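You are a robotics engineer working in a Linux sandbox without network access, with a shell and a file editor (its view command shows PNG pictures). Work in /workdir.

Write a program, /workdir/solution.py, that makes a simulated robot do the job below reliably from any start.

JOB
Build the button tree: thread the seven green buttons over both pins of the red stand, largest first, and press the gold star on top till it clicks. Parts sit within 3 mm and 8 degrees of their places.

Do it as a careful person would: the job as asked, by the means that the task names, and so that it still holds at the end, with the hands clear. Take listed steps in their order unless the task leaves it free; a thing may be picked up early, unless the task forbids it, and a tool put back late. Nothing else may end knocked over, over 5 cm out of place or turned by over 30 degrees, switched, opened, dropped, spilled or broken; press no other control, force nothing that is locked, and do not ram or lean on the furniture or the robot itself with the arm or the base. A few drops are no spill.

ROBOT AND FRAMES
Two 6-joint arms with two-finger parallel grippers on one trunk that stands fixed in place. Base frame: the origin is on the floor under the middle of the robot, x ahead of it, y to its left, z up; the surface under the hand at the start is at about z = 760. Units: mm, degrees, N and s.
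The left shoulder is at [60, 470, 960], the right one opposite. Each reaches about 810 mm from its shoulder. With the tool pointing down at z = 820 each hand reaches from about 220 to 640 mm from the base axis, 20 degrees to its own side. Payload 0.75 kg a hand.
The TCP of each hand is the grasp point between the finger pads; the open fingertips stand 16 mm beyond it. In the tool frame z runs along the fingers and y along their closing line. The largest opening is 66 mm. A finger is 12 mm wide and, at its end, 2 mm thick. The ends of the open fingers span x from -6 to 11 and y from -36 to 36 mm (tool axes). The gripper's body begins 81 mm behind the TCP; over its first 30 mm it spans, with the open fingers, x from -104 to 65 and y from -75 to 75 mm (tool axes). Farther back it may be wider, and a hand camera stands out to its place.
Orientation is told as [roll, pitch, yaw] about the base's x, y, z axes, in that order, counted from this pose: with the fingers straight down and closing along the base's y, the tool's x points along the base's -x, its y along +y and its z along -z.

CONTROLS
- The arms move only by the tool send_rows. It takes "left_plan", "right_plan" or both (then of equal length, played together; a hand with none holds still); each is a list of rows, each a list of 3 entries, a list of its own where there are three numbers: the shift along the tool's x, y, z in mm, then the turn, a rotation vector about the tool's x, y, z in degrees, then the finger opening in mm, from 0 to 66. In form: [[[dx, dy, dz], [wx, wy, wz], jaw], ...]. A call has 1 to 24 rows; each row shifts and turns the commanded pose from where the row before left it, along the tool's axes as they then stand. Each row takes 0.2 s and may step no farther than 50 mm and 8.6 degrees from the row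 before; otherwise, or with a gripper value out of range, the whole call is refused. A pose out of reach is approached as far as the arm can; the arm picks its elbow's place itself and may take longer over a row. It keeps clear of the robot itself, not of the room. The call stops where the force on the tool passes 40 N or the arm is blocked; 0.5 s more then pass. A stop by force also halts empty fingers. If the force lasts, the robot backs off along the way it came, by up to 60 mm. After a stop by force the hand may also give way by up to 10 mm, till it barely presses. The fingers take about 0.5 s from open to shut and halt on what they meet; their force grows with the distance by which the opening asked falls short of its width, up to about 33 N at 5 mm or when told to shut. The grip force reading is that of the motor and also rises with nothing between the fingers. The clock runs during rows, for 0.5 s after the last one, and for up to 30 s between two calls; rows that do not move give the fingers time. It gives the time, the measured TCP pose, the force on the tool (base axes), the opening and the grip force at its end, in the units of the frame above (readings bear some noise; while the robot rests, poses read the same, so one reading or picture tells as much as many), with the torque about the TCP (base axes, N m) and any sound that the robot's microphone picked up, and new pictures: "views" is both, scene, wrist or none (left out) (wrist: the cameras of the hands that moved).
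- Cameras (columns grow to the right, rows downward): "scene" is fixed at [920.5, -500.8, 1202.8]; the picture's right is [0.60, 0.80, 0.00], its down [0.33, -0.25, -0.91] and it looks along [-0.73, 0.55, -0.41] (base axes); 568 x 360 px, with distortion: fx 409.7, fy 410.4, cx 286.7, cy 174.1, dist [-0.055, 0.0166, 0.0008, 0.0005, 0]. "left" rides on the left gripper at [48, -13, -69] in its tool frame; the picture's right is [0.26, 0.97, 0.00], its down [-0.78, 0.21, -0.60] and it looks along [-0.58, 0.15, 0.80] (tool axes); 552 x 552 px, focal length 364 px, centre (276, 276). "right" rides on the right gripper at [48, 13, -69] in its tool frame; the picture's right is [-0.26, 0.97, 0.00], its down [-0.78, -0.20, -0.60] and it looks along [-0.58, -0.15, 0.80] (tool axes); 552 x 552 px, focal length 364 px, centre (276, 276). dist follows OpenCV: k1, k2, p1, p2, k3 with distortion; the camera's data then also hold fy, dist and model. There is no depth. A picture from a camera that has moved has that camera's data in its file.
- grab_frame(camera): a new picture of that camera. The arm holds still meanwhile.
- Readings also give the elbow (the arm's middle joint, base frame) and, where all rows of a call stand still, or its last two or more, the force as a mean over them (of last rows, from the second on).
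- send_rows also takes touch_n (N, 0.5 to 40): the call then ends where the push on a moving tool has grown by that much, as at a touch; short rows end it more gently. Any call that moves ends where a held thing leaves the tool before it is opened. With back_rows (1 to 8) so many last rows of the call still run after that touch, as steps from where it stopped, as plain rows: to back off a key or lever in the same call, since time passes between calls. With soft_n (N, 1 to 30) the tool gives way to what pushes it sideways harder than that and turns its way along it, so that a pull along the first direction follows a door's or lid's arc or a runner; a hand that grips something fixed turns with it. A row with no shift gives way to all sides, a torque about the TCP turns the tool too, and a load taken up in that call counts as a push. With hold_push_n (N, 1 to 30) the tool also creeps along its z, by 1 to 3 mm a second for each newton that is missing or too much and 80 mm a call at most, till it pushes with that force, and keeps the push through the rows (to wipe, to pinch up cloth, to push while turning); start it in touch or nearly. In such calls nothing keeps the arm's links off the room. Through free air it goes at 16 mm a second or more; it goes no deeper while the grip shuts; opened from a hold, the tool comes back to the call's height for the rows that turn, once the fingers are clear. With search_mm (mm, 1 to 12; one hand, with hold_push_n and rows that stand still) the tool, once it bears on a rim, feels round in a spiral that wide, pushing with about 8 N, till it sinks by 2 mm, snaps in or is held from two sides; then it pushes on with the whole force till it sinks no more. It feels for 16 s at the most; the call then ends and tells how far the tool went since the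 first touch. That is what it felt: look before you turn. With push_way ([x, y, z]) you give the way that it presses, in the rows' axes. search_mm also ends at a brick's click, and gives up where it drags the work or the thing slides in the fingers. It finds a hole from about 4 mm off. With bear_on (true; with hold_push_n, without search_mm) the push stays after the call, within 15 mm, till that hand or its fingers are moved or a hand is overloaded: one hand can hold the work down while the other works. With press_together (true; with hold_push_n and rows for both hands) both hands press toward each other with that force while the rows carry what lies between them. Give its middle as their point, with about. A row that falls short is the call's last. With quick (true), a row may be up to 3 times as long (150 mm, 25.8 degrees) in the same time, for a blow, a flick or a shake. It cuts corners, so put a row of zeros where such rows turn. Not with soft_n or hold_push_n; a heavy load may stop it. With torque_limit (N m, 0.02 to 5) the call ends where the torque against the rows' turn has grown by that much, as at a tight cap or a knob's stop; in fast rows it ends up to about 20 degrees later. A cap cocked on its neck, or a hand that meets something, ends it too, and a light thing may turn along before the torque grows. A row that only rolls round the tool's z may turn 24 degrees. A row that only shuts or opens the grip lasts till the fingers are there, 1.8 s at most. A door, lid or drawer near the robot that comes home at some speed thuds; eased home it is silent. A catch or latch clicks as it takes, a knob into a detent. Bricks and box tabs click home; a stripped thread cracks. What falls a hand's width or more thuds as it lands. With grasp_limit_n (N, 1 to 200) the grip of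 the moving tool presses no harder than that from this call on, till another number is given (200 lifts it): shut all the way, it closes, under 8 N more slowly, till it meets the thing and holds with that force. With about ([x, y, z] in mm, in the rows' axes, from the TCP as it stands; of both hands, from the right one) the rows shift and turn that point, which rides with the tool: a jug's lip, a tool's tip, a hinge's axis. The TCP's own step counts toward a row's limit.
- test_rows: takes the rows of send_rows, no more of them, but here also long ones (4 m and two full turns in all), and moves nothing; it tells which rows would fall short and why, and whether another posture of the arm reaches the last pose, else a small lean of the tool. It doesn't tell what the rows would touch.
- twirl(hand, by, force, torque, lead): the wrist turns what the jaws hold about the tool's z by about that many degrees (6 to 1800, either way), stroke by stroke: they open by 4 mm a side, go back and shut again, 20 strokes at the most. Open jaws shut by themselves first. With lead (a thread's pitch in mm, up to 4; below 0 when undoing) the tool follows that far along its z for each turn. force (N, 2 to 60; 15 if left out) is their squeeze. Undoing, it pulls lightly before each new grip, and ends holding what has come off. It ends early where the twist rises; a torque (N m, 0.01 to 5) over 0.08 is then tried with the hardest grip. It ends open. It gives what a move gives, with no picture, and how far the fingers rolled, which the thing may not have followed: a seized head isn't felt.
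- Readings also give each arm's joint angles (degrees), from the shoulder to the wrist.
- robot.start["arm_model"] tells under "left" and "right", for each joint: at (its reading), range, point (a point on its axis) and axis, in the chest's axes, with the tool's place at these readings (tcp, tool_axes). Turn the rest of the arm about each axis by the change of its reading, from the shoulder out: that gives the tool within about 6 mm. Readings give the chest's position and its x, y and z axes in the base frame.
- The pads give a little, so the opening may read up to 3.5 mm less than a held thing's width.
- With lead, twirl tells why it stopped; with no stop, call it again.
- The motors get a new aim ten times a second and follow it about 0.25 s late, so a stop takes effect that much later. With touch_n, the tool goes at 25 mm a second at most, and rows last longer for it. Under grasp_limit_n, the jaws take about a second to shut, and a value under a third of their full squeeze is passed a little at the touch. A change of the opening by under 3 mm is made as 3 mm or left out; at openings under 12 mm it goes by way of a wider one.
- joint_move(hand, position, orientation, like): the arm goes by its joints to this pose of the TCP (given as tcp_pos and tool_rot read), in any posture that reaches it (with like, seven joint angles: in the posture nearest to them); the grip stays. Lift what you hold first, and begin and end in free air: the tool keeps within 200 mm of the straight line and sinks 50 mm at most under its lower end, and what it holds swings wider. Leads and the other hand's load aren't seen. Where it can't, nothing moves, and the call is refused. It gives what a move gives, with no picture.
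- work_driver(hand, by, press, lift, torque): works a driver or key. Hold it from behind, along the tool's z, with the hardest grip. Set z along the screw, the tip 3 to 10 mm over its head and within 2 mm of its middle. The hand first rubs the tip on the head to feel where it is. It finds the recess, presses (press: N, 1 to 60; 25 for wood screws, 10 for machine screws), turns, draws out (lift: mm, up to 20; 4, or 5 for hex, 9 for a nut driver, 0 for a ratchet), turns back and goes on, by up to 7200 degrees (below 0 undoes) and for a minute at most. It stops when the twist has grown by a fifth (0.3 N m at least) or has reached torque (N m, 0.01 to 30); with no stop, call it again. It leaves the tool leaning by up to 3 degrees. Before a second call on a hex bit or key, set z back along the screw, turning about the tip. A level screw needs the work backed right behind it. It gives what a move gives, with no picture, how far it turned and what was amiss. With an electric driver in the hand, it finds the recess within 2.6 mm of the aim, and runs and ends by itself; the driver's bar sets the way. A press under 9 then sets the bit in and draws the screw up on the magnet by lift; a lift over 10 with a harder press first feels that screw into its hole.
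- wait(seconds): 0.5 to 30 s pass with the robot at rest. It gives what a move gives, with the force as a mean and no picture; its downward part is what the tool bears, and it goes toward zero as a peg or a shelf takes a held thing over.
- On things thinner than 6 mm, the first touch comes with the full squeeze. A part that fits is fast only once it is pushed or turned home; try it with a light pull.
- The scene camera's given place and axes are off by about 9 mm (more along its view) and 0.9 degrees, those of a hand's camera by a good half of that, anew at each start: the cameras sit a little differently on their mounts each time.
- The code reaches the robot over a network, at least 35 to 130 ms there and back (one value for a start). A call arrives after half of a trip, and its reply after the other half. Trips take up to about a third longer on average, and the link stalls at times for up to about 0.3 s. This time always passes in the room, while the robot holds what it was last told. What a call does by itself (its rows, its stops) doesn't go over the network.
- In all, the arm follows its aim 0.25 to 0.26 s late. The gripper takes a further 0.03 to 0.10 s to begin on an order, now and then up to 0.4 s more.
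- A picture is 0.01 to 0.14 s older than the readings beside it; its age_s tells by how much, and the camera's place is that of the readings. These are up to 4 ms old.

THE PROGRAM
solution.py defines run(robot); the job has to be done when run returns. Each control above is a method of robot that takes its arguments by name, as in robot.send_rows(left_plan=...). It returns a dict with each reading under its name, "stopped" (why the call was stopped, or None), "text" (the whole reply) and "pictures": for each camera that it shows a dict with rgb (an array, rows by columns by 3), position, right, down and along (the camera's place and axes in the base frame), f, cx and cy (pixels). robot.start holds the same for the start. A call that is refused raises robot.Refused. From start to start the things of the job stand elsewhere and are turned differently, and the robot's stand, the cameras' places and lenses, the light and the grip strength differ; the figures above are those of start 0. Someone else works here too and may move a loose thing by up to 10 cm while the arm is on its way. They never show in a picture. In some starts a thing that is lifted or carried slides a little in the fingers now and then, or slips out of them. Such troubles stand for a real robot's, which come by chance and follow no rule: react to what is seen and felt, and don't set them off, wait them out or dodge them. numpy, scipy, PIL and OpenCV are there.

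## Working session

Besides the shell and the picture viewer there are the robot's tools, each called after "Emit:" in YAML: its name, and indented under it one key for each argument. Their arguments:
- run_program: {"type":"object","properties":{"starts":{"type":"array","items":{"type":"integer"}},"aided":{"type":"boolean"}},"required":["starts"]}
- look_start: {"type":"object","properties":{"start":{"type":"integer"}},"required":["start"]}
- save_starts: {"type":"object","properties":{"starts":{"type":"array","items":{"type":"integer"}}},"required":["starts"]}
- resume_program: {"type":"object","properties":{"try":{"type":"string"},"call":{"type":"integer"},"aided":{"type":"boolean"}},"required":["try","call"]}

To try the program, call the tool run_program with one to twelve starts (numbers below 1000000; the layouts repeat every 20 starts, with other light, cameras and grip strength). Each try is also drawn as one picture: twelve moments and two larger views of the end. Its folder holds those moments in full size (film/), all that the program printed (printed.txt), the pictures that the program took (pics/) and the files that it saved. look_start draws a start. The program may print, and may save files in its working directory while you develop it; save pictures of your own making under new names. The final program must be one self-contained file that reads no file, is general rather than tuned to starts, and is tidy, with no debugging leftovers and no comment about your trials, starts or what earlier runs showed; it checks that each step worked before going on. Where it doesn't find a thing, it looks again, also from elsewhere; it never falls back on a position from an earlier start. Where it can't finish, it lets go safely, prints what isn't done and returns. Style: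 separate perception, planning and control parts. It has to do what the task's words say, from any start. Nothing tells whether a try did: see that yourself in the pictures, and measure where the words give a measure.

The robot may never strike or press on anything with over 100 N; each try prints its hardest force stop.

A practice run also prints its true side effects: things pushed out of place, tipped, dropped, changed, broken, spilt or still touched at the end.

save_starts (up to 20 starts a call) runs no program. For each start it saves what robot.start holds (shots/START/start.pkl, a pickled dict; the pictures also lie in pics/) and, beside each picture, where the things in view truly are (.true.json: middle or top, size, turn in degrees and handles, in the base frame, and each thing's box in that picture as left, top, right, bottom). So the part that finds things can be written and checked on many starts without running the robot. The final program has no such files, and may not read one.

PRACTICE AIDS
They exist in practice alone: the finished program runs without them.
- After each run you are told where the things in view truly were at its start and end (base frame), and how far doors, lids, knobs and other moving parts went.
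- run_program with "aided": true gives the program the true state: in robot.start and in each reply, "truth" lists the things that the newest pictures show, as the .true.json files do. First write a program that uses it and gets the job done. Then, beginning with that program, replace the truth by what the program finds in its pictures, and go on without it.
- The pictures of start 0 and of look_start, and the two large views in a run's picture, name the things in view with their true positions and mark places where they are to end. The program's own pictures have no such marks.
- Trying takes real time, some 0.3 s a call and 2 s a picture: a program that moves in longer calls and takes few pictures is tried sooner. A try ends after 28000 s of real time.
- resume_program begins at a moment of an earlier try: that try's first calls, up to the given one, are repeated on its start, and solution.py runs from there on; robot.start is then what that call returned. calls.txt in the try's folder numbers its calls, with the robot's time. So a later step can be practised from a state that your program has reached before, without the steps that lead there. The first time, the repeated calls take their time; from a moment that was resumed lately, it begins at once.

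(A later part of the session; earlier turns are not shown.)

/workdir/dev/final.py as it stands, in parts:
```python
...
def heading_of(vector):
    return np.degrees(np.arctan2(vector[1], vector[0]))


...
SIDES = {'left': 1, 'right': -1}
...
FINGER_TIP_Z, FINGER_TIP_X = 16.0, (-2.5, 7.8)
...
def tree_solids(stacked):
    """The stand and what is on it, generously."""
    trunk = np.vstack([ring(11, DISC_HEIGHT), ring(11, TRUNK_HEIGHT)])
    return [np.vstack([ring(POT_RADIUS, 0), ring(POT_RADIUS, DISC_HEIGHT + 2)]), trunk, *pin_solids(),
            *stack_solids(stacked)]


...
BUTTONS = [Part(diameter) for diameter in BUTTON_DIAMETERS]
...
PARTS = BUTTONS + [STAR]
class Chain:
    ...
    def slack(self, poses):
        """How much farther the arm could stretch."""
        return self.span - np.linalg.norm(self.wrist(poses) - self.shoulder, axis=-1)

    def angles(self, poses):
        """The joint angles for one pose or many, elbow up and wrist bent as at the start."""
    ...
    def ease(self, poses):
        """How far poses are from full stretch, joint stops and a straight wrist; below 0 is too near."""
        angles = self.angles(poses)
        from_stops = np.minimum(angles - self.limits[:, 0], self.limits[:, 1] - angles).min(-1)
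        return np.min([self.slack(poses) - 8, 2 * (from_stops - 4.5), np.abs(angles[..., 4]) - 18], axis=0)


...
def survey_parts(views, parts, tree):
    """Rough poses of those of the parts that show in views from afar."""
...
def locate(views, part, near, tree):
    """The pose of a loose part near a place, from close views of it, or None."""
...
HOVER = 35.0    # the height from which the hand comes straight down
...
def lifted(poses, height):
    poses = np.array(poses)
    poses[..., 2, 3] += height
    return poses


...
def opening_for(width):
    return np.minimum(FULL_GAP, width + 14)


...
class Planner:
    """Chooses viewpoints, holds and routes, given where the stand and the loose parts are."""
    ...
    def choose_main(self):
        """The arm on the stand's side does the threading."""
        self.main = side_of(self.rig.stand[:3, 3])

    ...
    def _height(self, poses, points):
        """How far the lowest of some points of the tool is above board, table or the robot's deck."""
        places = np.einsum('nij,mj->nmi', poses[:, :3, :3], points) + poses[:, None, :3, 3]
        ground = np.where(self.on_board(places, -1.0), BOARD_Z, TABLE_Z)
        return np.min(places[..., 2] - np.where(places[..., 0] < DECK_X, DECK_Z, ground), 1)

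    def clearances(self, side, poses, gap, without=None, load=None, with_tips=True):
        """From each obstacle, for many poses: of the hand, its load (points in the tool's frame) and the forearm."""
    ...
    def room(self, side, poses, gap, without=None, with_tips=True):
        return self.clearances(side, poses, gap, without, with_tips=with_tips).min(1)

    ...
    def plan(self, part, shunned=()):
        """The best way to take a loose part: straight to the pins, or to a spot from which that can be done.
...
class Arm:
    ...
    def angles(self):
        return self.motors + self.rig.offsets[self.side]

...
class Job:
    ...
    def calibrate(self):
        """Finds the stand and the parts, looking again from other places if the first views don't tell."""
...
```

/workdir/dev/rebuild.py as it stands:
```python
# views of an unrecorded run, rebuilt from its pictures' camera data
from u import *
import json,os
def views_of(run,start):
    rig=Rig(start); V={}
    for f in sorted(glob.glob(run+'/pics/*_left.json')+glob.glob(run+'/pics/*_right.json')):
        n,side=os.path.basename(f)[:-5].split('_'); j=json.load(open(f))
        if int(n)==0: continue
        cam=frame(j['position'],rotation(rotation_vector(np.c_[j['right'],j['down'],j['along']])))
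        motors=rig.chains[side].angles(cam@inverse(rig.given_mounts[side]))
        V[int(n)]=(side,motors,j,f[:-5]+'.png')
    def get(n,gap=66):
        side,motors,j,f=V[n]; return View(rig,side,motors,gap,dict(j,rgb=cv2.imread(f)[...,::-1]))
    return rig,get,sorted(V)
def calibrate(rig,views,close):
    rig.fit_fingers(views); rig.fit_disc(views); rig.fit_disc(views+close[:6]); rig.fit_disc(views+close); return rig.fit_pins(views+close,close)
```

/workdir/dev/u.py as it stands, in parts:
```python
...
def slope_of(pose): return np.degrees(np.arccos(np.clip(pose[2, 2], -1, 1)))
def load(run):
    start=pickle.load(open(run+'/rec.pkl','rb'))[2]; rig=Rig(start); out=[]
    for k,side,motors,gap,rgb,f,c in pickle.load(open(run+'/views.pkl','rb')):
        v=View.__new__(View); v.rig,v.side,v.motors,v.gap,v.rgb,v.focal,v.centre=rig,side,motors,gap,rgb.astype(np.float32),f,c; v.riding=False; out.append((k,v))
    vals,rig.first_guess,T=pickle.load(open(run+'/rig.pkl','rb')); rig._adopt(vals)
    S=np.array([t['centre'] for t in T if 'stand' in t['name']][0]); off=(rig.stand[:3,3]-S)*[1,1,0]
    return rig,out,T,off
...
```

View /tmp/m.png

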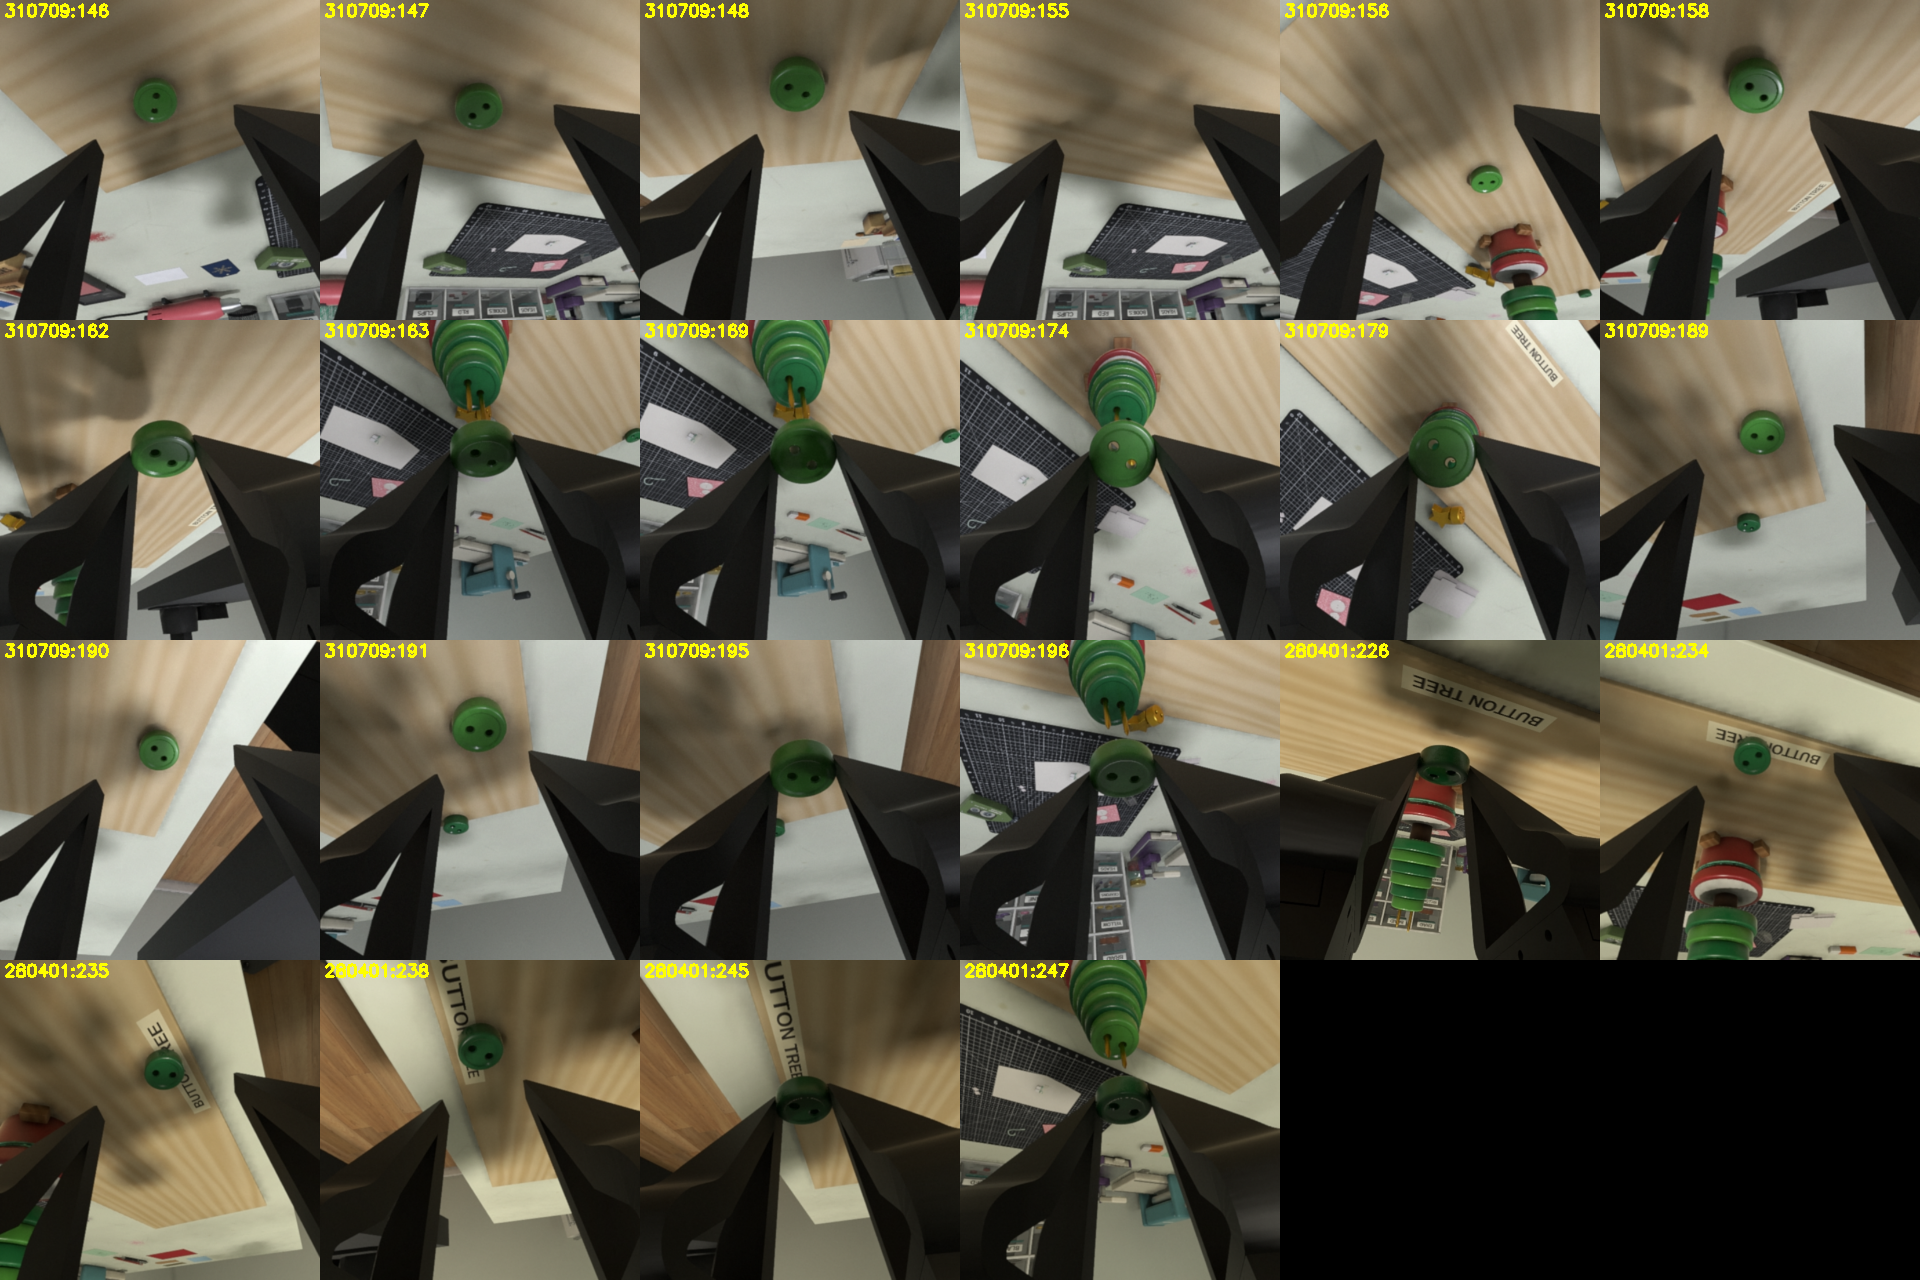

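Emit:
run_program:
  starts: [412302,423404,434508,445610,456711,467815,478916,489019,501129,512241,523353,534467]
  aided: false

```text
start 412302: the program ran to its end; ended at 545 s after 242 calls; force stops 0; side effects: none; picture: runs/024_start412302/film.png
truly, at the start (base frame, mm): jumbo button middle [410.0, -137.0, 774.0], turned 66.0 degrees; jumbo button middle [479.0, 185.0, 774.0], turned -66.0 degrees; jumbo button middle [296.0, 107.0, 774.0], turned -75.0 degrees; jumbo button middle [341.0, -246.0, 774.0], turned -90.0 degrees; jumbo button middle [300.0, -150.0, 774.0], turned -82.0 degrees; jumbo button middle [484.0, -338.0, 772.0], turned 95.0 degrees; jumbo button middle [409.0, 174.0, 774.0], turned -55.0 degrees; star topper middle [259.0, -258.0, 775.0], turned -77.0 degrees; foam square backing paper middle [565.0, 160.0, 763.0], turned -73.0 degrees; foam square backing paper middle [567.0, 154.0, 763.0], turned -73.0 degrees; foam square backing paper middle [568.0, 148.0, 763.0], turned -73.0 degrees; foam square backing paper middle [570.0, 142.0, 764.0], turned -73.0 degrees; foam square backing paper middle [572.0, 136.0, 764.0], turned -73.0 degrees; foam square backing paper middle [570.0, 122.0, 764.0], turned -73.0 degrees; tree stand middle [415.0, -50.0, 842.0], turned -90.0 degrees; foam square backing paper middle [574.0, 129.0, 764.0], turned -73.0 degrees
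truly, at the end (base frame, mm): jumbo button middle [414.0, -51.0, 840.0], turned 90.0 degrees; jumbo button middle [414.0, -51.0, 850.0], turned -90.0 degrees; jumbo button middle [414.0, -51.0, 860.0], turned -90.0 degrees; jumbo button middle [415.0, -51.0, 870.0], turned 90.0 degrees; jumbo button middle [415.0, -51.0, 880.0], turned 90.0 degrees; jumbo button middle [415.0, -51.0, 890.0], turned 90.0 degrees; jumbo button middle [414.0, -51.0, 900.0], turned -90.0 degrees; star topper middle [414.0, -51.0, 931.0], turned 90.0 degrees; snow stamp middle [535.0, -570.0, 773.0], turned -88.0 degrees; joy stamp middle [590.0, -545.0, 773.0], turned -85.0 degrees; red card front middle [595.0, 565.0, 760.0], turned -87.0 degrees; noel stamp middle [585.0, -610.0, 773.0], turned -98.0 degrees
Done: the seven buttons are threaded and the star has clicked home.

start 423404: the program ran to its end; ended at 522 s after 98 calls; force stops 0; side effects: none; picture: runs/024_start423404/film.png
truly, at the start (base frame, mm): jumbo button middle [509.0, -237.0, 774.0], turned 45.0 degrees; jumbo button middle [534.0, 7.0, 773.0], turned -142.0 degrees; jumbo button middle [507.0, 219.0, 771.0], turned 78.0 degrees; jumbo button middle [415.0, -376.0, 774.0], turned 168.0 degrees; jumbo button middle [345.0, -44.0, 774.0], turned -131.0 degrees; jumbo button middle [451.0, 51.0, 774.0], turned 3.0 degrees; jumbo button middle [408.0, -166.0, 774.0], turned -131.0 degrees; star topper middle [425.0, -247.0, 779.0], turned -136.0 degrees; tree stand middle [465.0, -100.0, 842.0], turned -90.0 degrees; button tree board middle [425.0, -100.0, 769.0], turned -90.0 degrees
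truly, at the end (base frame, mm): jumbo button middle [465.0, -100.0, 840.0], turned 90.0 degrees; jumbo button middle [561.0, -71.0, 765.0], turned -158.0 degrees; jumbo button middle [507.0, 219.0, 771.0], turned 78.0 degrees; jumbo button middle [415.0, -376.0, 774.0], turned 168.0 degrees; jumbo button middle [345.0, -44.0, 774.0], turned -131.0 degrees; jumbo button middle [451.0, 51.0, 774.0], turned 3.0 degrees; jumbo button middle [408.0, -166.0, 774.0], turned -131.0 degrees; star topper middle [425.0, -247.0, 779.0], turned -136.0 degrees; snow stamp middle [585.0, -620.0, 773.0], turned -88.0 degrees; tree stand middle [465.0, -100.0, 842.0], turned -90.0 degrees; button tree board middle [425.0, -100.0, 769.0], turned -90.0 degrees; red card front middle [645.0, 515.0, 760.0], turned -87.0 degrees
Trying again: the 52 mm button lies where neither hand can take it.
Trying again: the 52 mm button lies where neither hand can take it.
Trying again: the 52 mm button lies where neither hand can take it.
Trying again: the 52 mm button lies where neither hand can take it.
Trying again: the 52 mm button lies where neither hand can take it.
Trying again: the 52 mm button lies where neither hand can take it.
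Trying again: the 52 mm button lies where neither hand can take it.
Trying again: the 52 mm button lies where neither hand can take it.
Trying again: the 52 mm button lies where neither hand can take it.
Trying again: the 52 mm button lies where neither hand can take it.
Trying again: the 52 mm button lies where neither hand can take it.
Trying again: the 52 mm button lies where neither hand can take it.
Not done: the 52 mm button could not be threaded. Not on the tree: the 52 mm button, the 46 mm button, the 40 mm button, the 35 mm button, the 30 mm button, the 25 mm button, the star.

start 434508: the program ran to its end; ended at 463 s after 209 calls; force stops 0; side effects: none; picture: runs/024_start434508/film.png
truly, at the start (base frame, mm): jumbo button middle [444.0, 104.0, 774.0], turned -145.0 degrees; jumbo button middle [289.0, -12.0, 774.0], turned 161.0 degrees; jumbo button middle [306.0, -107.0, 774.0], turned -173.0 degrees; jumbo button middle [381.0, -375.0, 770.0], turned 86.0 degrees; jumbo button middle [483.0, 217.0, 773.0], turned -50.0 degrees; jumbo button middle [362.0, 45.0, 774.0], turned 115.0 degrees; jumbo button middle [350.0, 113.0, 774.0], turned -15.0 degrees; star topper middle [323.0, -242.0, 779.0], turned 117.0 degrees; tree stand middle [415.0, -50.0, 842.0], turned -90.0 degrees; button tree board middle [375.0, -50.0, 769.0], turned -90.0 degrees; foam square sheet middle [589.0, 130.0, 763.0], turned -73.0 degrees; paper top hat middle [631.0, -48.0, 764.0], turned -3.0 degrees; white card scrap middle [645.0, -49.0, 762.0], its own corners [[615.0, 15.0, 762.0], [610.0, -113.0, 762.0], [683.0, -112.0, 762.0], [681.0, 15.0, 762.0]], 100% lying open; eraser middle [730.0, 275.0, 766.0], turned -78.0 degrees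; red card front middle [595.0, 565.0, 760.0], turned -87.0 degrees; grid mat middle [702.0, -50.0, 761.0], turned -90.0 degrees
truly, at the end (base frame, mm): jumbo button middle [414.0, -52.0, 840.0], turned 90.0 degrees; jumbo button middle [414.0, -52.0, 850.0], turned -90.0 degrees; jumbo button middle [414.0, -52.0, 860.0], turned -90.0 degrees; jumbo button middle [414.0, -52.0, 870.0], turned -90.0 degrees; jumbo button middle [413.0, -51.0, 880.0], turned 90.0 degrees; jumbo button middle [414.0, -51.0, 890.0], turned 89.0 degrees; jumbo button middle [414.0, -51.0, 900.0], turned -91.0 degrees; star topper middle [414.0, -51.0, 931.0], turned 95.0 degrees; snow stamp middle [535.0, -570.0, 773.0], turned -88.0 degrees; joy stamp middle [590.0, -545.0, 773.0], turned -85.0 degrees; noel stamp middle [585.0, -610.0, 773.0], turned -98.0 degrees; red card front middle [595.0, 565.0, 760.0], turned -87.0 degrees; tree stand middle [414.0, -51.0, 842.0], turned -90.0 degrees
Done: the seven buttons are threaded and the star has clicked home.

start 445610: the program ran to its end; ended at 552 s after 244 calls; force stops 0; side effects: none; picture: runs/024_start445610/film.png
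truly, at the start (base frame, mm): jumbo button middle [433.0, -51.0, 774.0], turned -49.0 degrees; jumbo button middle [329.0, 192.0, 774.0], turned -116.0 degrees; jumbo button middle [318.0, 72.0, 774.0], turned -78.0 degrees; jumbo button middle [271.0, -264.0, 773.0], turned 29.0 degrees; jumbo button middle [271.0, -107.0, 774.0], turned 13.0 degrees; jumbo button middle [394.0, -251.0, 774.0], turned 142.0 degrees; jumbo button middle [263.0, 7.0, 771.0], turned -39.0 degrees; star topper middle [465.0, -275.0, 775.0], turned -5.0 degrees; tree stand middle [415.0, 50.0, 842.0], turned -90.0 degrees; button tree board middle [375.0, 50.0, 769.0], turned -90.0 degrees; foam square sheet middle [589.0, 230.0, 763.0], turned -73.0 degrees
truly, at the end (base frame, mm): jumbo button middle [414.0, 50.0, 840.0], turned -90.0 degrees; jumbo button middle [414.0, 50.0, 850.0], turned 90.0 degrees; jumbo button middle [414.0, 50.0, 860.0], turned -90.0 degrees; jumbo button middle [414.0, 50.0, 870.0], turned 90.0 degrees; jumbo button middle [414.0, 50.0, 880.0], turned 90.0 degrees; jumbo button middle [414.0, 50.0, 890.0], turned 90.0 degrees; jumbo button middle [414.0, 51.0, 900.0], turned 92.0 degrees; star topper middle [414.0, 51.0, 931.0], turned 89.0 degrees; snow stamp middle [535.0, -470.0, 773.0], turned -88.0 degrees; joy stamp middle [590.0, -445.0, 773.0], turned -85.0 degrees; noel stamp middle [585.0, -510.0, 773.0], turned -98.0 degrees; foam square sheet middle [589.0, 230.0, 763.0], turned -73.0 degrees; wash brush middle [615.0, -593.0, 765.0], turned -90.0 degrees; tree stand middle [414.0, 51.0, 842.0], turned -90.0 degrees
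Done: the seven buttons are threaded and the star has clicked home.

start 456711: the program ran to its end; ended at 342 s after 167 calls; force stops 0; side effects: none; picture: runs/024_start456711/film.png
truly, at the start (base frame, mm): jumbo button middle [461.0, -183.0, 774.0], turned -164.0 degrees; jumbo button middle [469.0, 63.0, 774.0], turned 107.0 degrees; jumbo button middle [284.0, 26.0, 774.0], turned -19.0 degrees; jumbo button middle [312.0, -297.0, 774.0], turned -134.0 degrees; jumbo button middle [315.0, -162.0, 774.0], turned -131.0 degrees; jumbo button middle [338.0, -376.0, 774.0], turned -16.0 degrees; jumbo button middle [390.0, -2.0, 774.0], turned -20.0 degrees; star topper middle [353.0, -225.0, 779.0], turned 101.0 degrees; tree stand middle [415.0, -100.0, 842.0], turned -90.0 degrees; button tree board middle [375.0, -100.0, 769.0], turned -90.0 degrees; foam square sheet middle [589.0, 80.0, 763.0], turned -73.0 degrees; paper top hat middle [631.0, -99.0, 764.0], turned -3.0 degrees; white card scrap middle [645.0, -99.0, 762.0], its own corners [[615.0, -36.0, 762.0], [610.0, -163.0, 762.0], [683.0, -162.0, 762.0], [681.0, -35.0, 762.0]], 100% lying open
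truly, at the end (base frame, mm): jumbo button middle [414.0, -102.0, 840.0], turned 91.0 degrees; jumbo button middle [414.0, -102.0, 850.0], turned 91.0 degrees; jumbo button middle [414.0, -102.0, 860.0], turned -89.0 degrees; jumbo button middle [414.0, -102.0, 870.0], turned 91.0 degrees; jumbo button middle [414.0, -102.0, 880.0], turned -89.0 degrees; jumbo button middle [414.0, -102.0, 890.0], turned -89.0 degrees; jumbo button middle [415.0, -102.0, 900.0], turned 91.0 degrees; star topper middle [414.0, -102.0, 931.0], turned 92.0 degrees; snow stamp middle [535.0, -620.0, 773.0], turned -88.0 degrees; tree stand middle [414.0, -102.0, 842.0], turned -89.0 degrees; joy stamp middle [590.0, -595.0, 773.0], turned -85.0 degrees; button tree board middle [375.0, -100.0, 769.0], turned -90.0 degrees; noel stamp middle [585.0, -660.0, 773.0], turned -98.0 degrees
Done: the seven buttons are threaded and the star has clicked home.

start 467815: the program ran to its end; ended at 506 s after 243 calls; force stops 0; side effects: none; picture: runs/024_start467815/film.png
truly, at the start (base frame, mm): jumbo button middle [408.0, -172.0, 774.0], turned -106.0 degrees; jumbo button middle [389.0, 76.0, 774.0], turned -33.0 degrees; jumbo button middle [422.0, -26.0, 774.0], turned -140.0 degrees; jumbo button middle [528.0, 28.0, 774.0], turned -167.0 degrees; jumbo button middle [480.0, 116.0, 774.0], turned 54.0 degrees; jumbo button middle [394.0, -285.0, 774.0], turned 115.0 degrees; jumbo button middle [499.0, 205.0, 774.0], turned 89.0 degrees; star topper middle [549.0, -354.0, 778.0], turned -62.0 degrees; button tree board middle [475.0, -50.0, 769.0], turned -90.0 degrees; tree stand middle [515.0, -50.0, 842.0], turned -90.0 degrees
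truly, at the end (base frame, mm): jumbo button middle [515.0, -52.0, 840.0], turned 91.0 degrees; jumbo button middle [515.0, -52.0, 850.0], turned -89.0 degrees; jumbo button middle [515.0, -52.0, 860.0], turned -89.0 degrees; jumbo button middle [515.0, -52.0, 870.0], turned -89.0 degrees; jumbo button middle [515.0, -52.0, 880.0], turned 91.0 degrees; jumbo button middle [515.0, -52.0, 890.0], turned -89.0 degrees; jumbo button middle [515.0, -52.0, 900.0], turned 91.0 degrees; star topper middle [515.0, -52.0, 931.0], turned 92.0 degrees; snow stamp middle [635.0, -570.0, 773.0], turned -88.0 degrees
Done: the seven buttons are threaded and the star has clicked home.

start 478916: the program ran to its end; ended at 469 s after 218 calls; force stops 0; side effects: none; picture: runs/024_start478916/film.png
truly, at the start (base frame, mm): jumbo button middle [368.0, -98.0, 774.0], turned 176.0 degrees; jumbo button middle [440.0, 164.0, 774.0], turned 153.0 degrees; jumbo button middle [316.0, 212.0, 772.0], turned -27.0 degrees; jumbo button middle [339.0, -338.0, 774.0], turned -58.0 degrees; jumbo button middle [466.0, -203.0, 774.0], turned -165.0 degrees; jumbo button middle [450.0, -282.0, 774.0], turned 48.0 degrees; jumbo button middle [339.0, 96.0, 774.0], turned 110.0 degrees; star topper middle [401.0, -359.0, 779.0], turned -91.0 degrees; tree stand middle [465.0, -100.0, 842.0], turned -90.0 degrees; button tree board middle [425.0, -100.0, 769.0], turned -90.0 degrees; foam square sheet middle [639.0, 80.0, 763.0], turned -73.0 degrees
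truly, at the end (base frame, mm): jumbo button middle [464.0, -101.0, 840.0], turned -89.0 degrees; jumbo button middle [464.0, -101.0, 850.0], turned 90.0 degrees; jumbo button middle [464.0, -101.0, 860.0], turned -90.0 degrees; jumbo button middle [464.0, -101.0, 870.0], turned 90.0 degrees; jumbo button middle [464.0, -101.0, 880.0], turned 90.0 degrees; jumbo button middle [464.0, -101.0, 890.0], turned -90.0 degrees; jumbo button middle [464.0, -101.0, 900.0], turned 90.0 degrees; star topper middle [464.0, -101.0, 931.0], turned 91.0 degrees; snow stamp middle [585.0, -620.0, 773.0], turned -88.0 degrees; tree stand middle [464.0, -101.0, 842.0], turned -89.0 degrees; button tree board middle [425.0, -100.0, 769.0], turned -90.0 degrees
Done: the seven buttons are threaded and the star has clicked home.

start 489019: the program ran to its end; ended at 450 s after 207 calls; force stops 0; side effects: none; picture: runs/024_start489019/film.png
truly, at the start (base frame, mm): jumbo button middle [292.0, -188.0, 774.0], turned -5.0 degrees; jumbo button middle [484.0, 65.0, 773.0], turned 77.0 degrees; jumbo button middle [395.0, 138.0, 774.0], turned -158.0 degrees; jumbo button middle [315.0, -93.0, 774.0], turned 167.0 degrees; jumbo button middle [273.0, 60.0, 774.0], turned -77.0 degrees; jumbo button middle [392.0, -400.0, 774.0], turned 118.0 degrees; jumbo button middle [307.0, -30.0, 774.0], turned -34.0 degrees; star topper middle [448.0, -46.0, 779.0], turned -132.0 degrees; tree stand middle [415.0, -150.0, 842.0], turned -90.0 degrees; button tree board middle [375.0, -150.0, 769.0], turned -90.0 degrees; foam square sheet middle [589.0, 30.0, 763.0], turned -73.0 degrees; paper top hat middle [631.0, -149.0, 764.0], turned -3.0 degrees
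truly, at the end (base frame, mm): jumbo button middle [413.0, -150.0, 840.0], turned -88.0 degrees; jumbo button middle [413.0, -150.0, 850.0], turned -88.0 degrees; jumbo button middle [414.0, -150.0, 860.0], turned 92.0 degrees; jumbo button middle [413.0, -150.0, 870.0], turned -88.0 degrees; jumbo button middle [413.0, -150.0, 880.0], turned -88.0 degrees; jumbo button middle [414.0, -150.0, 890.0], turned -88.0 degrees; jumbo button middle [413.0, -150.0, 900.0], turned -88.0 degrees; star topper middle [413.0, -150.0, 931.0], turned 94.0 degrees; tree stand middle [413.0, -150.0, 842.0], turned -88.0 degrees; button tree board middle [375.0, -150.0, 769.0], turned -90.0 degrees; red card front middle [595.0, 465.0, 760.0], turned -87.0 degrees; snow stamp middle [535.0, -670.0, 773.0], turned -88.0 degrees; joy stamp middle [590.0, -645.0, 773.0], turned -85.0 degrees
Done: the seven buttons are threaded and the star has clicked home.

start 501129: the program ran to its end; ended at 439 s after 206 calls; force stops 0; side effects: none; picture: runs/024_start501129/film.png
truly, at the start (base frame, mm): jumbo button middle [329.0, -111.0, 774.0], turned 80.0 degrees; jumbo button middle [391.0, 72.0, 774.0], turned -51.0 degrees; jumbo button middle [257.0, -21.0, 771.0], turned 49.0 degrees; jumbo button middle [290.0, -437.0, 774.0], turned 103.0 degrees; jumbo button middle [472.0, -2.0, 774.0], turned -164.0 degrees; jumbo button middle [407.0, -368.0, 774.0], turned -31.0 degrees; jumbo button middle [353.0, 153.0, 774.0], turned -76.0 degrees; star topper middle [492.0, -78.0, 775.0], turned 74.0 degrees; tree stand middle [415.0, -150.0, 842.0], turned -90.0 degrees; button tree board middle [375.0, -150.0, 769.0], turned -90.0 degrees; paper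 top hat middle [631.0, -149.0, 764.0], turned -3.0 degrees; white card scrap middle [645.0, -149.0, 762.0], its own corners [[614.0, -86.0, 762.0], [610.0, -213.0, 762.0], [683.0, -212.0, 762.0], [681.0, -85.0, 762.0]], 100% lying open; foam square sheet middle [589.0, 30.0, 763.0], turned -73.0 degrees; grid mat middle [702.0, -150.0, 761.0], turned -90.0 degrees; clear tape runner cap middle [678.0, -31.0, 768.0], turned 46.0 degrees
truly, at the end (base frame, mm): jumbo button middle [414.0, -152.0, 840.0], turned 90.0 degrees; jumbo button middle [414.0, -152.0, 850.0], turned -90.0 degrees; jumbo button middle [414.0, -152.0, 860.0], turned -90.0 degrees; jumbo button middle [414.0, -152.0, 870.0], turned -90.0 degrees; jumbo button middle [414.0, -152.0, 880.0], turned -90.0 degrees; jumbo button middle [414.0, -152.0, 890.0], turned -90.0 degrees; jumbo button middle [415.0, -151.0, 900.0], turned -88.0 degrees; star topper middle [414.0, -151.0, 931.0], turned 88.0 degrees; tree stand middle [414.0, -151.0, 842.0], turned -90.0 degrees; button tree board middle [375.0, -150.0, 769.0], turned -90.0 degrees; red card front middle [595.0, 465.0, 760.0], turned -87.0 degrees; snow stamp middle [535.0, -670.0, 773.0], turned -88.0 degrees; joy stamp middle [590.0, -645.0, 773.0], turned -85.0 degrees
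Done: the seven buttons are threaded and the star has clicked home.

start 512241: the program ran to its end; ended at 531 s after 243 calls; force stops 0; side effects: none; picture: runs/024_start512241/film.png
truly, at the start (base frame, mm): jumbo button middle [356.0, -65.0, 774.0], turned 35.0 degrees; jumbo button middle [504.0, -145.0, 774.0], turned -1.0 degrees; jumbo button middle [316.0, 85.0, 773.0], turned 40.0 degrees; jumbo button middle [521.0, -316.0, 774.0], turned -70.0 degrees; jumbo button middle [523.0, 228.0, 774.0], turned -86.0 degrees; jumbo button middle [536.0, 129.0, 771.0], turned -34.0 degrees; jumbo button middle [473.0, 16.0, 774.0], turned -144.0 degrees; star topper middle [458.0, -342.0, 779.0], turned 48.0 degrees; tree stand middle [465.0, -50.0, 842.0], turned -90.0 degrees; button tree board middle [425.0, -50.0, 769.0], turned -90.0 degrees; paper top hat middle [681.0, -48.0, 764.0], turned -3.0 degrees; white card scrap middle [695.0, -49.0, 762.0], its own corners [[665.0, 15.0, 762.0], [660.0, -113.0, 762.0], [733.0, -112.0, 762.0], [731.0, 15.0, 762.0]], 100% lying open; foam square sheet middle [639.0, 130.0, 763.0], turned -73.0 degrees
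truly, at the end (base frame, mm): jumbo button middle [463.0, -51.0, 840.0], turned 90.0 degrees; jumbo button middle [463.0, -51.0, 850.0], turned -90.0 degrees; jumbo button middle [463.0, -51.0, 860.0], turned -90.0 degrees; jumbo button middle [463.0, -51.0, 870.0], turned -90.0 degrees; jumbo button middle [463.0, -51.0, 880.0], turned 90.0 degrees; jumbo button middle [463.0, -51.0, 890.0], turned 90.0 degrees; jumbo button middle [463.0, -51.0, 900.0], turned -90.0 degrees; star topper middle [464.0, -51.0, 931.0], turned 91.0 degrees; snow stamp middle [585.0, -570.0, 773.0], turned -88.0 degrees; joy stamp middle [640.0, -545.0, 773.0], turned -85.0 degrees
Done: the seven buttons are threaded and the star has clicked home.

start 523353: the program ran to its end; ended at 487 s after 236 calls; force stops 0; side effects: none; picture: runs/024_start523353/film.png
truly, at the start (base frame, mm): jumbo button middle [489.0, -199.0, 774.0], turned 108.0 degrees; jumbo button middle [338.0, 197.0, 774.0], turned 3.0 degrees; jumbo button middle [379.0, -81.0, 774.0], turned 109.0 degrees; jumbo button middle [477.0, -387.0, 774.0], turned -62.0 degrees; jumbo button middle [490.0, 155.0, 774.0], turned -47.0 degrees; jumbo button middle [341.0, -148.0, 774.0], turned 79.0 degrees; jumbo button middle [394.0, 164.0, 774.0], turned 66.0 degrees; star topper middle [352.0, -432.0, 770.0], turned 84.0 degrees; tree stand middle [465.0, -100.0, 842.0], turned -90.0 degrees; button tree board middle [425.0, -100.0, 769.0], turned -90.0 degrees; foam square sheet middle [639.0, 80.0, 763.0], turned -73.0 degrees
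truly, at the end (base frame, mm): jumbo button middle [463.0, -101.0, 840.0], turned 90.0 degrees; jumbo button middle [463.0, -101.0, 850.0], turned -90.0 degrees; jumbo button middle [463.0, -101.0, 860.0], turned 90.0 degrees; jumbo button middle [463.0, -101.0, 870.0], turned 90.0 degrees; jumbo button middle [463.0, -101.0, 880.0], turned 90.0 degrees; jumbo button middle [463.0, -101.0, 890.0], turned -90.0 degrees; jumbo button middle [463.0, -101.0, 900.0], turned -88.0 degrees; star topper middle [463.0, -101.0, 931.0], turned 90.0 degrees; snow stamp middle [585.0, -620.0, 773.0], turned -88.0 degrees; tree stand middle [463.0, -101.0, 842.0], turned -90.0 degrees; button tree board middle [425.0, -100.0, 769.0], turned -90.0 degrees; red card front middle [645.0, 515.0, 760.0], turned -87.0 degrees
Done: the seven buttons are threaded and the star has clicked home.

start 534467: the program ran to its end; ended at 467 s after 218 calls; force stops 0; side effects: none; picture: runs/024_start534467/film.png
truly, at the start (base frame, mm): jumbo button middle [490.0, -188.0, 774.0], turned 3.0 degrees; jumbo button middle [486.0, 28.0, 774.0], turned 98.0 degrees; jumbo button middle [449.0, 148.0, 774.0], turned 63.0 degrees; jumbo button middle [404.0, -386.0, 774.0], turned 106.0 degrees; jumbo button middle [310.0, 30.0, 771.0], turned -35.0 degrees; jumbo button middle [326.0, -267.0, 774.0], turned -81.0 degrees; jumbo button middle [515.0, 194.0, 774.0], turned -169.0 degrees; star topper middle [381.0, -306.0, 779.0], turned -100.0 degrees; tree stand middle [465.0, -100.0, 842.0], turned -90.0 degrees; button tree board middle [425.0, -100.0, 769.0], turned -90.0 degrees; paper top hat middle [681.0, -99.0, 764.0], turned -3.0 degrees; foam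 square sheet middle [639.0, 80.0, 763.0], turned -73.0 degrees; white card scrap middle [695.0, -99.0, 762.0], its own corners [[665.0, -36.0, 762.0], [660.0, -163.0, 762.0], [733.0, -162.0, 762.0], [731.0, -35.0, 762.0]], 100% lying open; grid mat middle [752.0, -100.0, 761.0], turned -90.0 degrees
truly, at the end (base frame, mm): jumbo button middle [464.0, -102.0, 840.0], turned 90.0 degrees; jumbo button middle [465.0, -102.0, 850.0], turned 90.0 degrees; jumbo button middle [465.0, -101.0, 860.0], turned -90.0 degrees; jumbo button middle [465.0, -101.0, 870.0], turned -90.0 degrees; jumbo button middle [465.0, -101.0, 880.0], turned -90.0 degrees; jumbo button middle [465.0, -101.0, 890.0], turned 90.0 degrees; jumbo button middle [465.0, -101.0, 900.0], turned 90.0 degrees; star topper middle [465.0, -101.0, 931.0], turned 92.0 degrees; snow stamp middle [585.0, -620.0, 773.0], turned -88.0 degrees; tree stand middle [465.0, -101.0, 842.0], turned -90.0 degrees; button tree board middle [426.0, -100.0, 769.0], turned -90.0 degrees; red card front middle [645.0, 515.0, 760.0], turned -87.0 degrees
Done: the seven buttons are threaded and the star has clicked home.
```

View /workdir/runs/024_start423404/film.png

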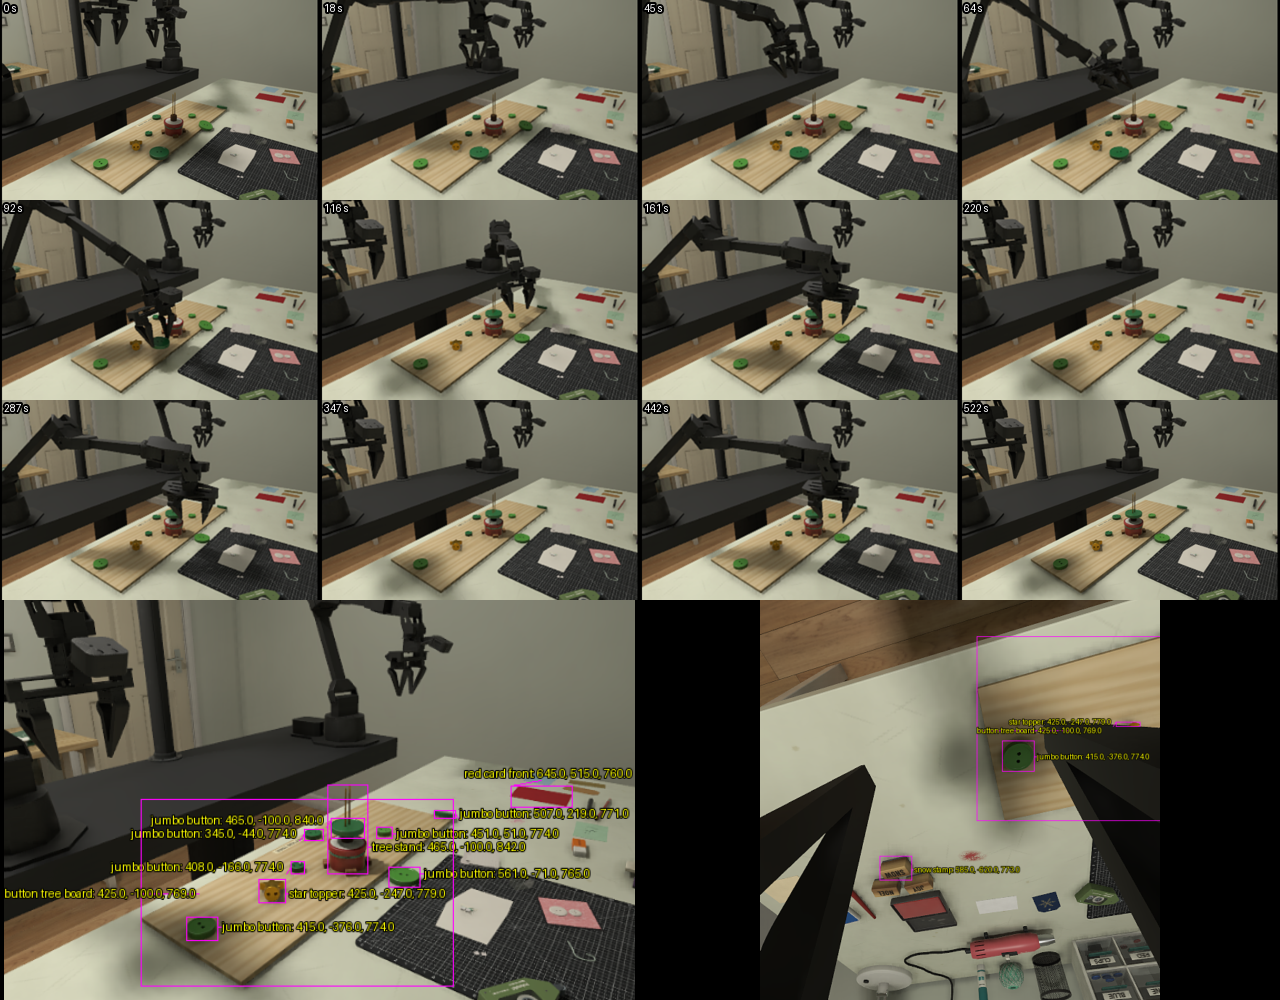

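Emit:
save_starts:
  starts: [423404]

```text
shots/423404: start.pkl, pics/000_scene.true.json, pics/000_right.true.json, pics/000_left.true.json
```

```bash
cd /workdir; ls runs/024_start423404/pics | grep png | tr '\n' ' '; echo; awk '{printf "%s:%s ", $1,$2}' runs/024_start423404/calls.txt; echo; cat dev/final.sh dev/build.sh dev/b.sh; ls src dev; cat dev/ed.py
```

```text
000_left.png 000_right.png 000_scene.png 002_left.png 003_left.png 005_left.png 006_left.png 009_right.png 010_right.png 011_right.png 013_right.png 016_left.png 017_left.png 019_left.png 022_right.png 023_right.png 025_right.png 026_right.png 028_right.png 029_right.png 033_right.png 034_right.png 037_right.png 038_right.png 039_right.png 044_right.png 046_right.png 055_right.png 058_left.png 059_left.png 061_left.png 062_left.png 066_right.png 067_right.png 069_right.png 071_right.png 073_right.png 074_right.png 077_left.png 078_left.png 079_left.png 080_left.png 083_right.png 084_right.png 085_right.png 086_right.png 087_right.png 089_right.png 091_right.png 093_right.png 095_right.png 096_right.png 098_right.png 100_left.png 101_left.png 102_left.png 103_left.png 106_right.png 107_right.png 108_right.png 109_right.png 110_right.png 112_right.png 114_right.png 116_right.png 118_right.png 119_right.png 120_right.png 123_left.png 124_left.png 125_left.png 126_left.png 128_right.png 129_right.png 130_right.png 131_right.png 132_right.png 
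1:2.4 2:4.6 3:6.2 4:8.3 5:9.9 6:12.4 7:13.8 8:15.5 9:17.5 10:19.2 11:25.3 12:29.2 13:31.6 14:35.5 15:39.8 16:42.6 17:45.4 18:49.9 19:52.6 20:56.1 21:58.5 22:64.0 23:64.8 24:66.7 25:78.3 26:79.7 27:82.4 28:86.2 29:87.3 30:88.3 31:90.2 32:91.7 33:95.6 34:96.7 35:97.8 36:99.6 37:102.3 38:103.4 39:104.6 40:106.1 41:109.8 42:113.6 43:116.3 44:120.0 45:124.9 46:138.8 47:142.7 48:160.8 49:182.5 50:198.4 51:201.2 52:205.7 53:209.0 54:210.8 55:212.9 56:215.3 57:217.2 58:220.2 59:222.0 60:224.1 61:226.5 62:228.4 63:246.6 64:266.4 65:286.6 66:310.1 67:325.0 68:327.8 69:332.5 70:335.7 71:337.6 72:339.6 73:342.1 74:343.9 75:347.0 76:348.8 77:350.9 78:353.4 79:355.2 80:370.1 81:393.9 82:417.6 83:441.5 84:457.9 85:460.8 86:465.3 87:468.7 88:470.6 89:472.6 90:475.1 91:476.9 92:480.0 93:481.8 94:483.9 95:486.3 96:488.4 97:506.5 98:522.1 
#!/bin/bash
# the final program: the sources without their trace lines
cd /workdir; python3 - <<'P'
import glob
parts=[''.join(l for l in open(f) if 'trace(' not in l).strip('\n') for f in sorted(glob.glob('src/*.py'))]
open('solution.py','w').write('\n\n\n'.join(parts)+'\n')
P
python3 -m py_compile solution.py; cp solution.py dev/final.py
#!/bin/bash
# build.sh [devfile]: concatenates the sources; with a dev file, appends it (its run() overrides)
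cd /workdir; cat src/*.py > core.py
if [ -n "$1" ]; then cat core.py "$1" > solution.py; else cp core.py solution.py; fi
python3 -m py_compile solution.py
#!/bin/bash
# core.py only, for offline scripts
cd /workdir; cat src/*.py > core.py; printf '\n\ndef trace(*a): pass\n' >> core.py
dev:
__pycache__
a1.py
a2.py
a3.py
a4.py
a5.py
a6.py
a7.py
b.sh
ba.py
ba12.txt
ba3.txt
build.sh
buttons.pkl
ck.py
crops.py
dims.py
e40.py
e41.py
e42.py
e43.py
e44.py
e45.py
ed.py
extra.pkl
final.py
final.sh
fit1.py
geo.py
head.py
kin.py
lag.pkl
located.pkl
log.pkl
m.png
m0.png
m1.png
m2.png
mk.py
mont.py
moves.py
pics.py
rebuild.py
rec.py
rows.pkl
rp.py
shift.py
shift2.py
src_016
src_018
stand.png
star.png
stars.pkl
t1.py
t10.py
t11.py
t12.py
t13.py
t14.py
t15.py
t16.py
t17.py
t18.py
t19.py
t2.py
t20.py
t21.py
t22.py
t23.py
t24.py
t25.py
t26.py
t3.py
t30.py
t31.py
t32.py
t33.py
t34.py
t35.py
t36.py
t37.py
t38.py
t4.py
t40.py
t41.py
t42.py
t43.py
t44.py
t45.py
t46.py
t47.py
t48.py
t49.py
t5.py
t50.py
t51.py
t52.py
t53.py
t54.py
t55.py
t56.py
t57.py
t58.py
t59.py
t6.py
t60.py
t61.py
t62.py
t63.py
t64.py
t65.py
t66.py
t67.py
t68.py
t69.py
t7.py
t8.py
t9.py
tr.sh
u.py
x1.py
x2.py
x3.py
x4.py
x5.py
x6.py
xlib.py
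zoom.py

src:
10_base.py
20_models.py
30_vision.py
35_parts.py
40_planning.py
50_control.py
60_job.py
def sub(f,a,b):
    s=open(f).read(); assert s.count(a)>=1,(f,a); open(f,'w').write(s.replace(a,b))
def cut(f,a,b,new):
    s=open(f).read(); i=s.index(a); j=s.index(b,i) if b else len(s); open(f,'w').write(s[:i]+new+s[j:])
BASE,MOD,VIS,PAR,PLA,CON,JOB=['/workdir/src/'+n for n in ('10_base.py','20_models.py','30_vision.py','35_parts.py','40_planning.py','50_control.py','60_job.py')]
```

```bash
cd /workdir && cp -r src dev/src_024 && cp dev/final.py dev/final_024.py && cat > dev/p1.py <<'E'
from rebuild import *
s=423404; run=f'runs/024_start{s}'
start=pickle.load(open(f'shots/{s}/start.pkl','rb'))
rig,get,ns=views_of(run,start)
views=[get(n) for n in ns[:8]]; close=[get(n) for n in ns[8:19]]
print(calibrate(rig,views,close))
P=Planner(rig); P.choose_main(); P.loose=survey_parts(views,PARTS,(rig.stand,tree_solids(0)))
P.stacked=[BUTTONS[0]]; del P.loose[BUTTONS[0]]
part=BUTTONS[1]
print('stand',rig.stand[:3,3], 'span',rig.chains['left'].span,'hand',rig.chains['left'].hand_length, rig.chains['left'].shoulder, rig.chains['left'].limits)
for a,b in ((58,59),(61,62),(66,67),(69,71)):
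    pose=locate([get(a),get(b)],part,np.array([540,-30,770.]),(rig.stand,tree_solids(1)))
    print(a,b,None if pose is None else (pose[:3,3],slope_of(pose)))
    if pose is not None: P.loose[part]=pose
pickle.dump((start,rig.values,rig.first_guess,{p.width:v for p,v in P.loose.items()}),open('dev/p1.pkl','wb'))
H=P.holds[part]; grips=P.loose[part]@np.linalg.inv(H.poses)
LH=list(itertools.product(np.arange(-20,71,5),np.arange(0,360,7.5)))
for side in SIDES:
    ch=rig.chains[side]; gap=opening_for(52)
    tips=np.array([[x,y/2,FINGER_TIP_Z] for x in FINGER_TIP_X for y in (-gap,-52,52,gap)])
    M=np.c_[ch.ease(grips),ch.ease(lifted(grips,HOVER)),8*(P._height(grips,tips)+1.5),1.5*(P.room(side,grips,gap,part,False)-3),1.5*(P.room(side,lifted(grips,HOVER),gap,part,False)-3)]
    for k in np.argsort(-M.min(1))[:8]:
        c=P.clearances(side,grips[k:k+1],gap,part,with_tips=False)[0]
        print(side,LH[k],'head',round(heading_of(grips[k][:3,1])-90),M[k],'slack',ch.slack(grips[k]).round(1),ch.angles(grips[k]).round(),'hand',c[:-2].min().round(1),c[-2:])
t=time.time(); print(P.plan(part),time.time()-t)
E
timeout 550 python3 dev/p1.py
```

```text
[np.float64(0.9797979797979798), np.float64(0.6744186046511628), np.float64(0.9692307692307692), np.float64(0.9072164948453608), np.float64(0.7829457364341085), np.float64(0.9459459459459459), np.float64(0.9835164835164835), np.float64(0.9775280898876404), np.float64(0.9851485148514851), np.float64(0.9402985074626866), np.float64(0.8475177304964538)]
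stand [467.   -98.17 771.37] span 605.9186075128325 hand 199.75532533577174 [ 60.29 469.99 960.  ] [[-175.  175.]
 [-104.   70.]
 [   2.  178.]
 [-175.  175.]
 [-105.  126.]
 [-175.  175.]]
58 59 None
61 62 (array([563.28, -69.1 , 766.05]), np.float64(0.8380690201921095))
66 67 (array([563.89, -68.13, 768.31]), np.float64(1.8149547117588265))
69 71 (array([563.84, -67.07, 766.64]), np.float64(1.212322963891743))
left (np.int64(45), np.float64(7.5)) head -61 [-10.5   -2.49  38.45 -11.52  -1.78] slack 13.6 [ 43.  71.  36.  25.  31. -33.] hand -3.7 [124.47  -4.68]
left (np.int64(45), np.float64(0.0)) head -68 [-17.98  -9.55  39.18 -11.57   5.55] slack 6.4 [ 42.  74.  28.  31.  39. -44.] hand 1.4 [135.95  -4.71]
left (np.int64(45), np.float64(15.0)) head -53 [ -7.05   0.86  37.74 -18.98 -11.22] slack 17.8 [ 45.  69.  39.  13.  27. -17.] hand -9.7 [112.42  -4.62]
left (np.int64(40), np.float64(15.0)) head -53 [-17.97 -10.32  37.74 -18.98 -11.22] slack 4.7 [ 45.  74.  25.   8.  40. -12.] hand -9.7 [102.68   3.89]
left (np.int64(45), np.float64(22.5)) head -46 [ -6.2    1.7   37.07 -24.   -13.5 ] slack 18.9 [47. 69. 40. -2. 25.  3.] hand -13.0 [99.88 -4.84]
left (np.int64(40), np.float64(22.5)) head -46 [-16.56  -8.99  37.06 -24.   -13.5 ] slack 5.6 [47. 74. 27. -1. 38.  2.] hand -13.0 [90.56  3.67]
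left (np.int64(40), np.float64(30.0)) head -38 [-19.24 -11.53  36.43 -24.   -13.5 ] slack 3.8 [ 49.  75.  24. -10.  41.  16.] hand -13.0 [78.02  3.71]
left (np.int64(45), np.float64(45.0)) head -23 [-21.75 -12.98  35.33 -24.   -18.  ] slack 3.7 [ 52.  76.  24. -31.  42.  46.] hand -13.0 [60.48 -4.6 ]
right (np.int64(20), np.float64(135.0)) head 67 [  3.58   9.    35.95 -17.35 -17.46] slack 18.6 [ 36.  64.  40.  10.  60. -35.] hand -8.6 [42.44 30.37]
right (np.int64(-20), np.float64(315.0)) head -113 [  6.36  12.15  35.95 -17.35 -17.46] slack 22.9 [ 36.  62.  43.  11.  58. 144.] hand -8.6 [42.99 31.91]
right (np.int64(-20), np.float64(255.0)) head -173 [  3.99   9.74  34.01 -18.   -18.  ] slack 20.0 [  43.   64.   41.  -15.   61. -139.] hand -9.0 [10.2  30.74]
right (np.int64(-20), np.float64(240.0)) head -188 [ -8.41  -3.58  34.44 -18.   -18.  ] slack 6.7 [  44.   70.   28.  -18.   71. -124.] hand -9.0 [14.03 32.64]
right (np.int64(-20), np.float64(270.0)) head -158 [  9.99  16.    33.95 -18.   -18.  ] slack 28.8 [  41.   61.   47.   -9.   55. -157.] hand -9.0 [11.97 30.9 ]
right (np.int64(-20), np.float64(277.5)) head -151 [  7.68   6.7   34.07 -18.   -18.  ] slack 31.3 [  40.   60.   48.   -6.   53. -167.] hand -9.0 [15.12 31.02]
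right (np.int64(-20), np.float64(285.0)) head -143 [-12.52 -12.92  34.27 -18.   -18.  ] slack 32.4 [  39.   59.   49.   -2.   52. -177.] hand -9.0 [19.44 31.16]
right (np.int64(-20), np.float64(247.5)) head -181 [ -0.98   4.44  34.18 -18.   -18.  ] slack 13.9 [  44.   66.   36.  -16.   65. -131.] hand -9.0 [11.77 30.7 ]
None 10.63400936126709
```

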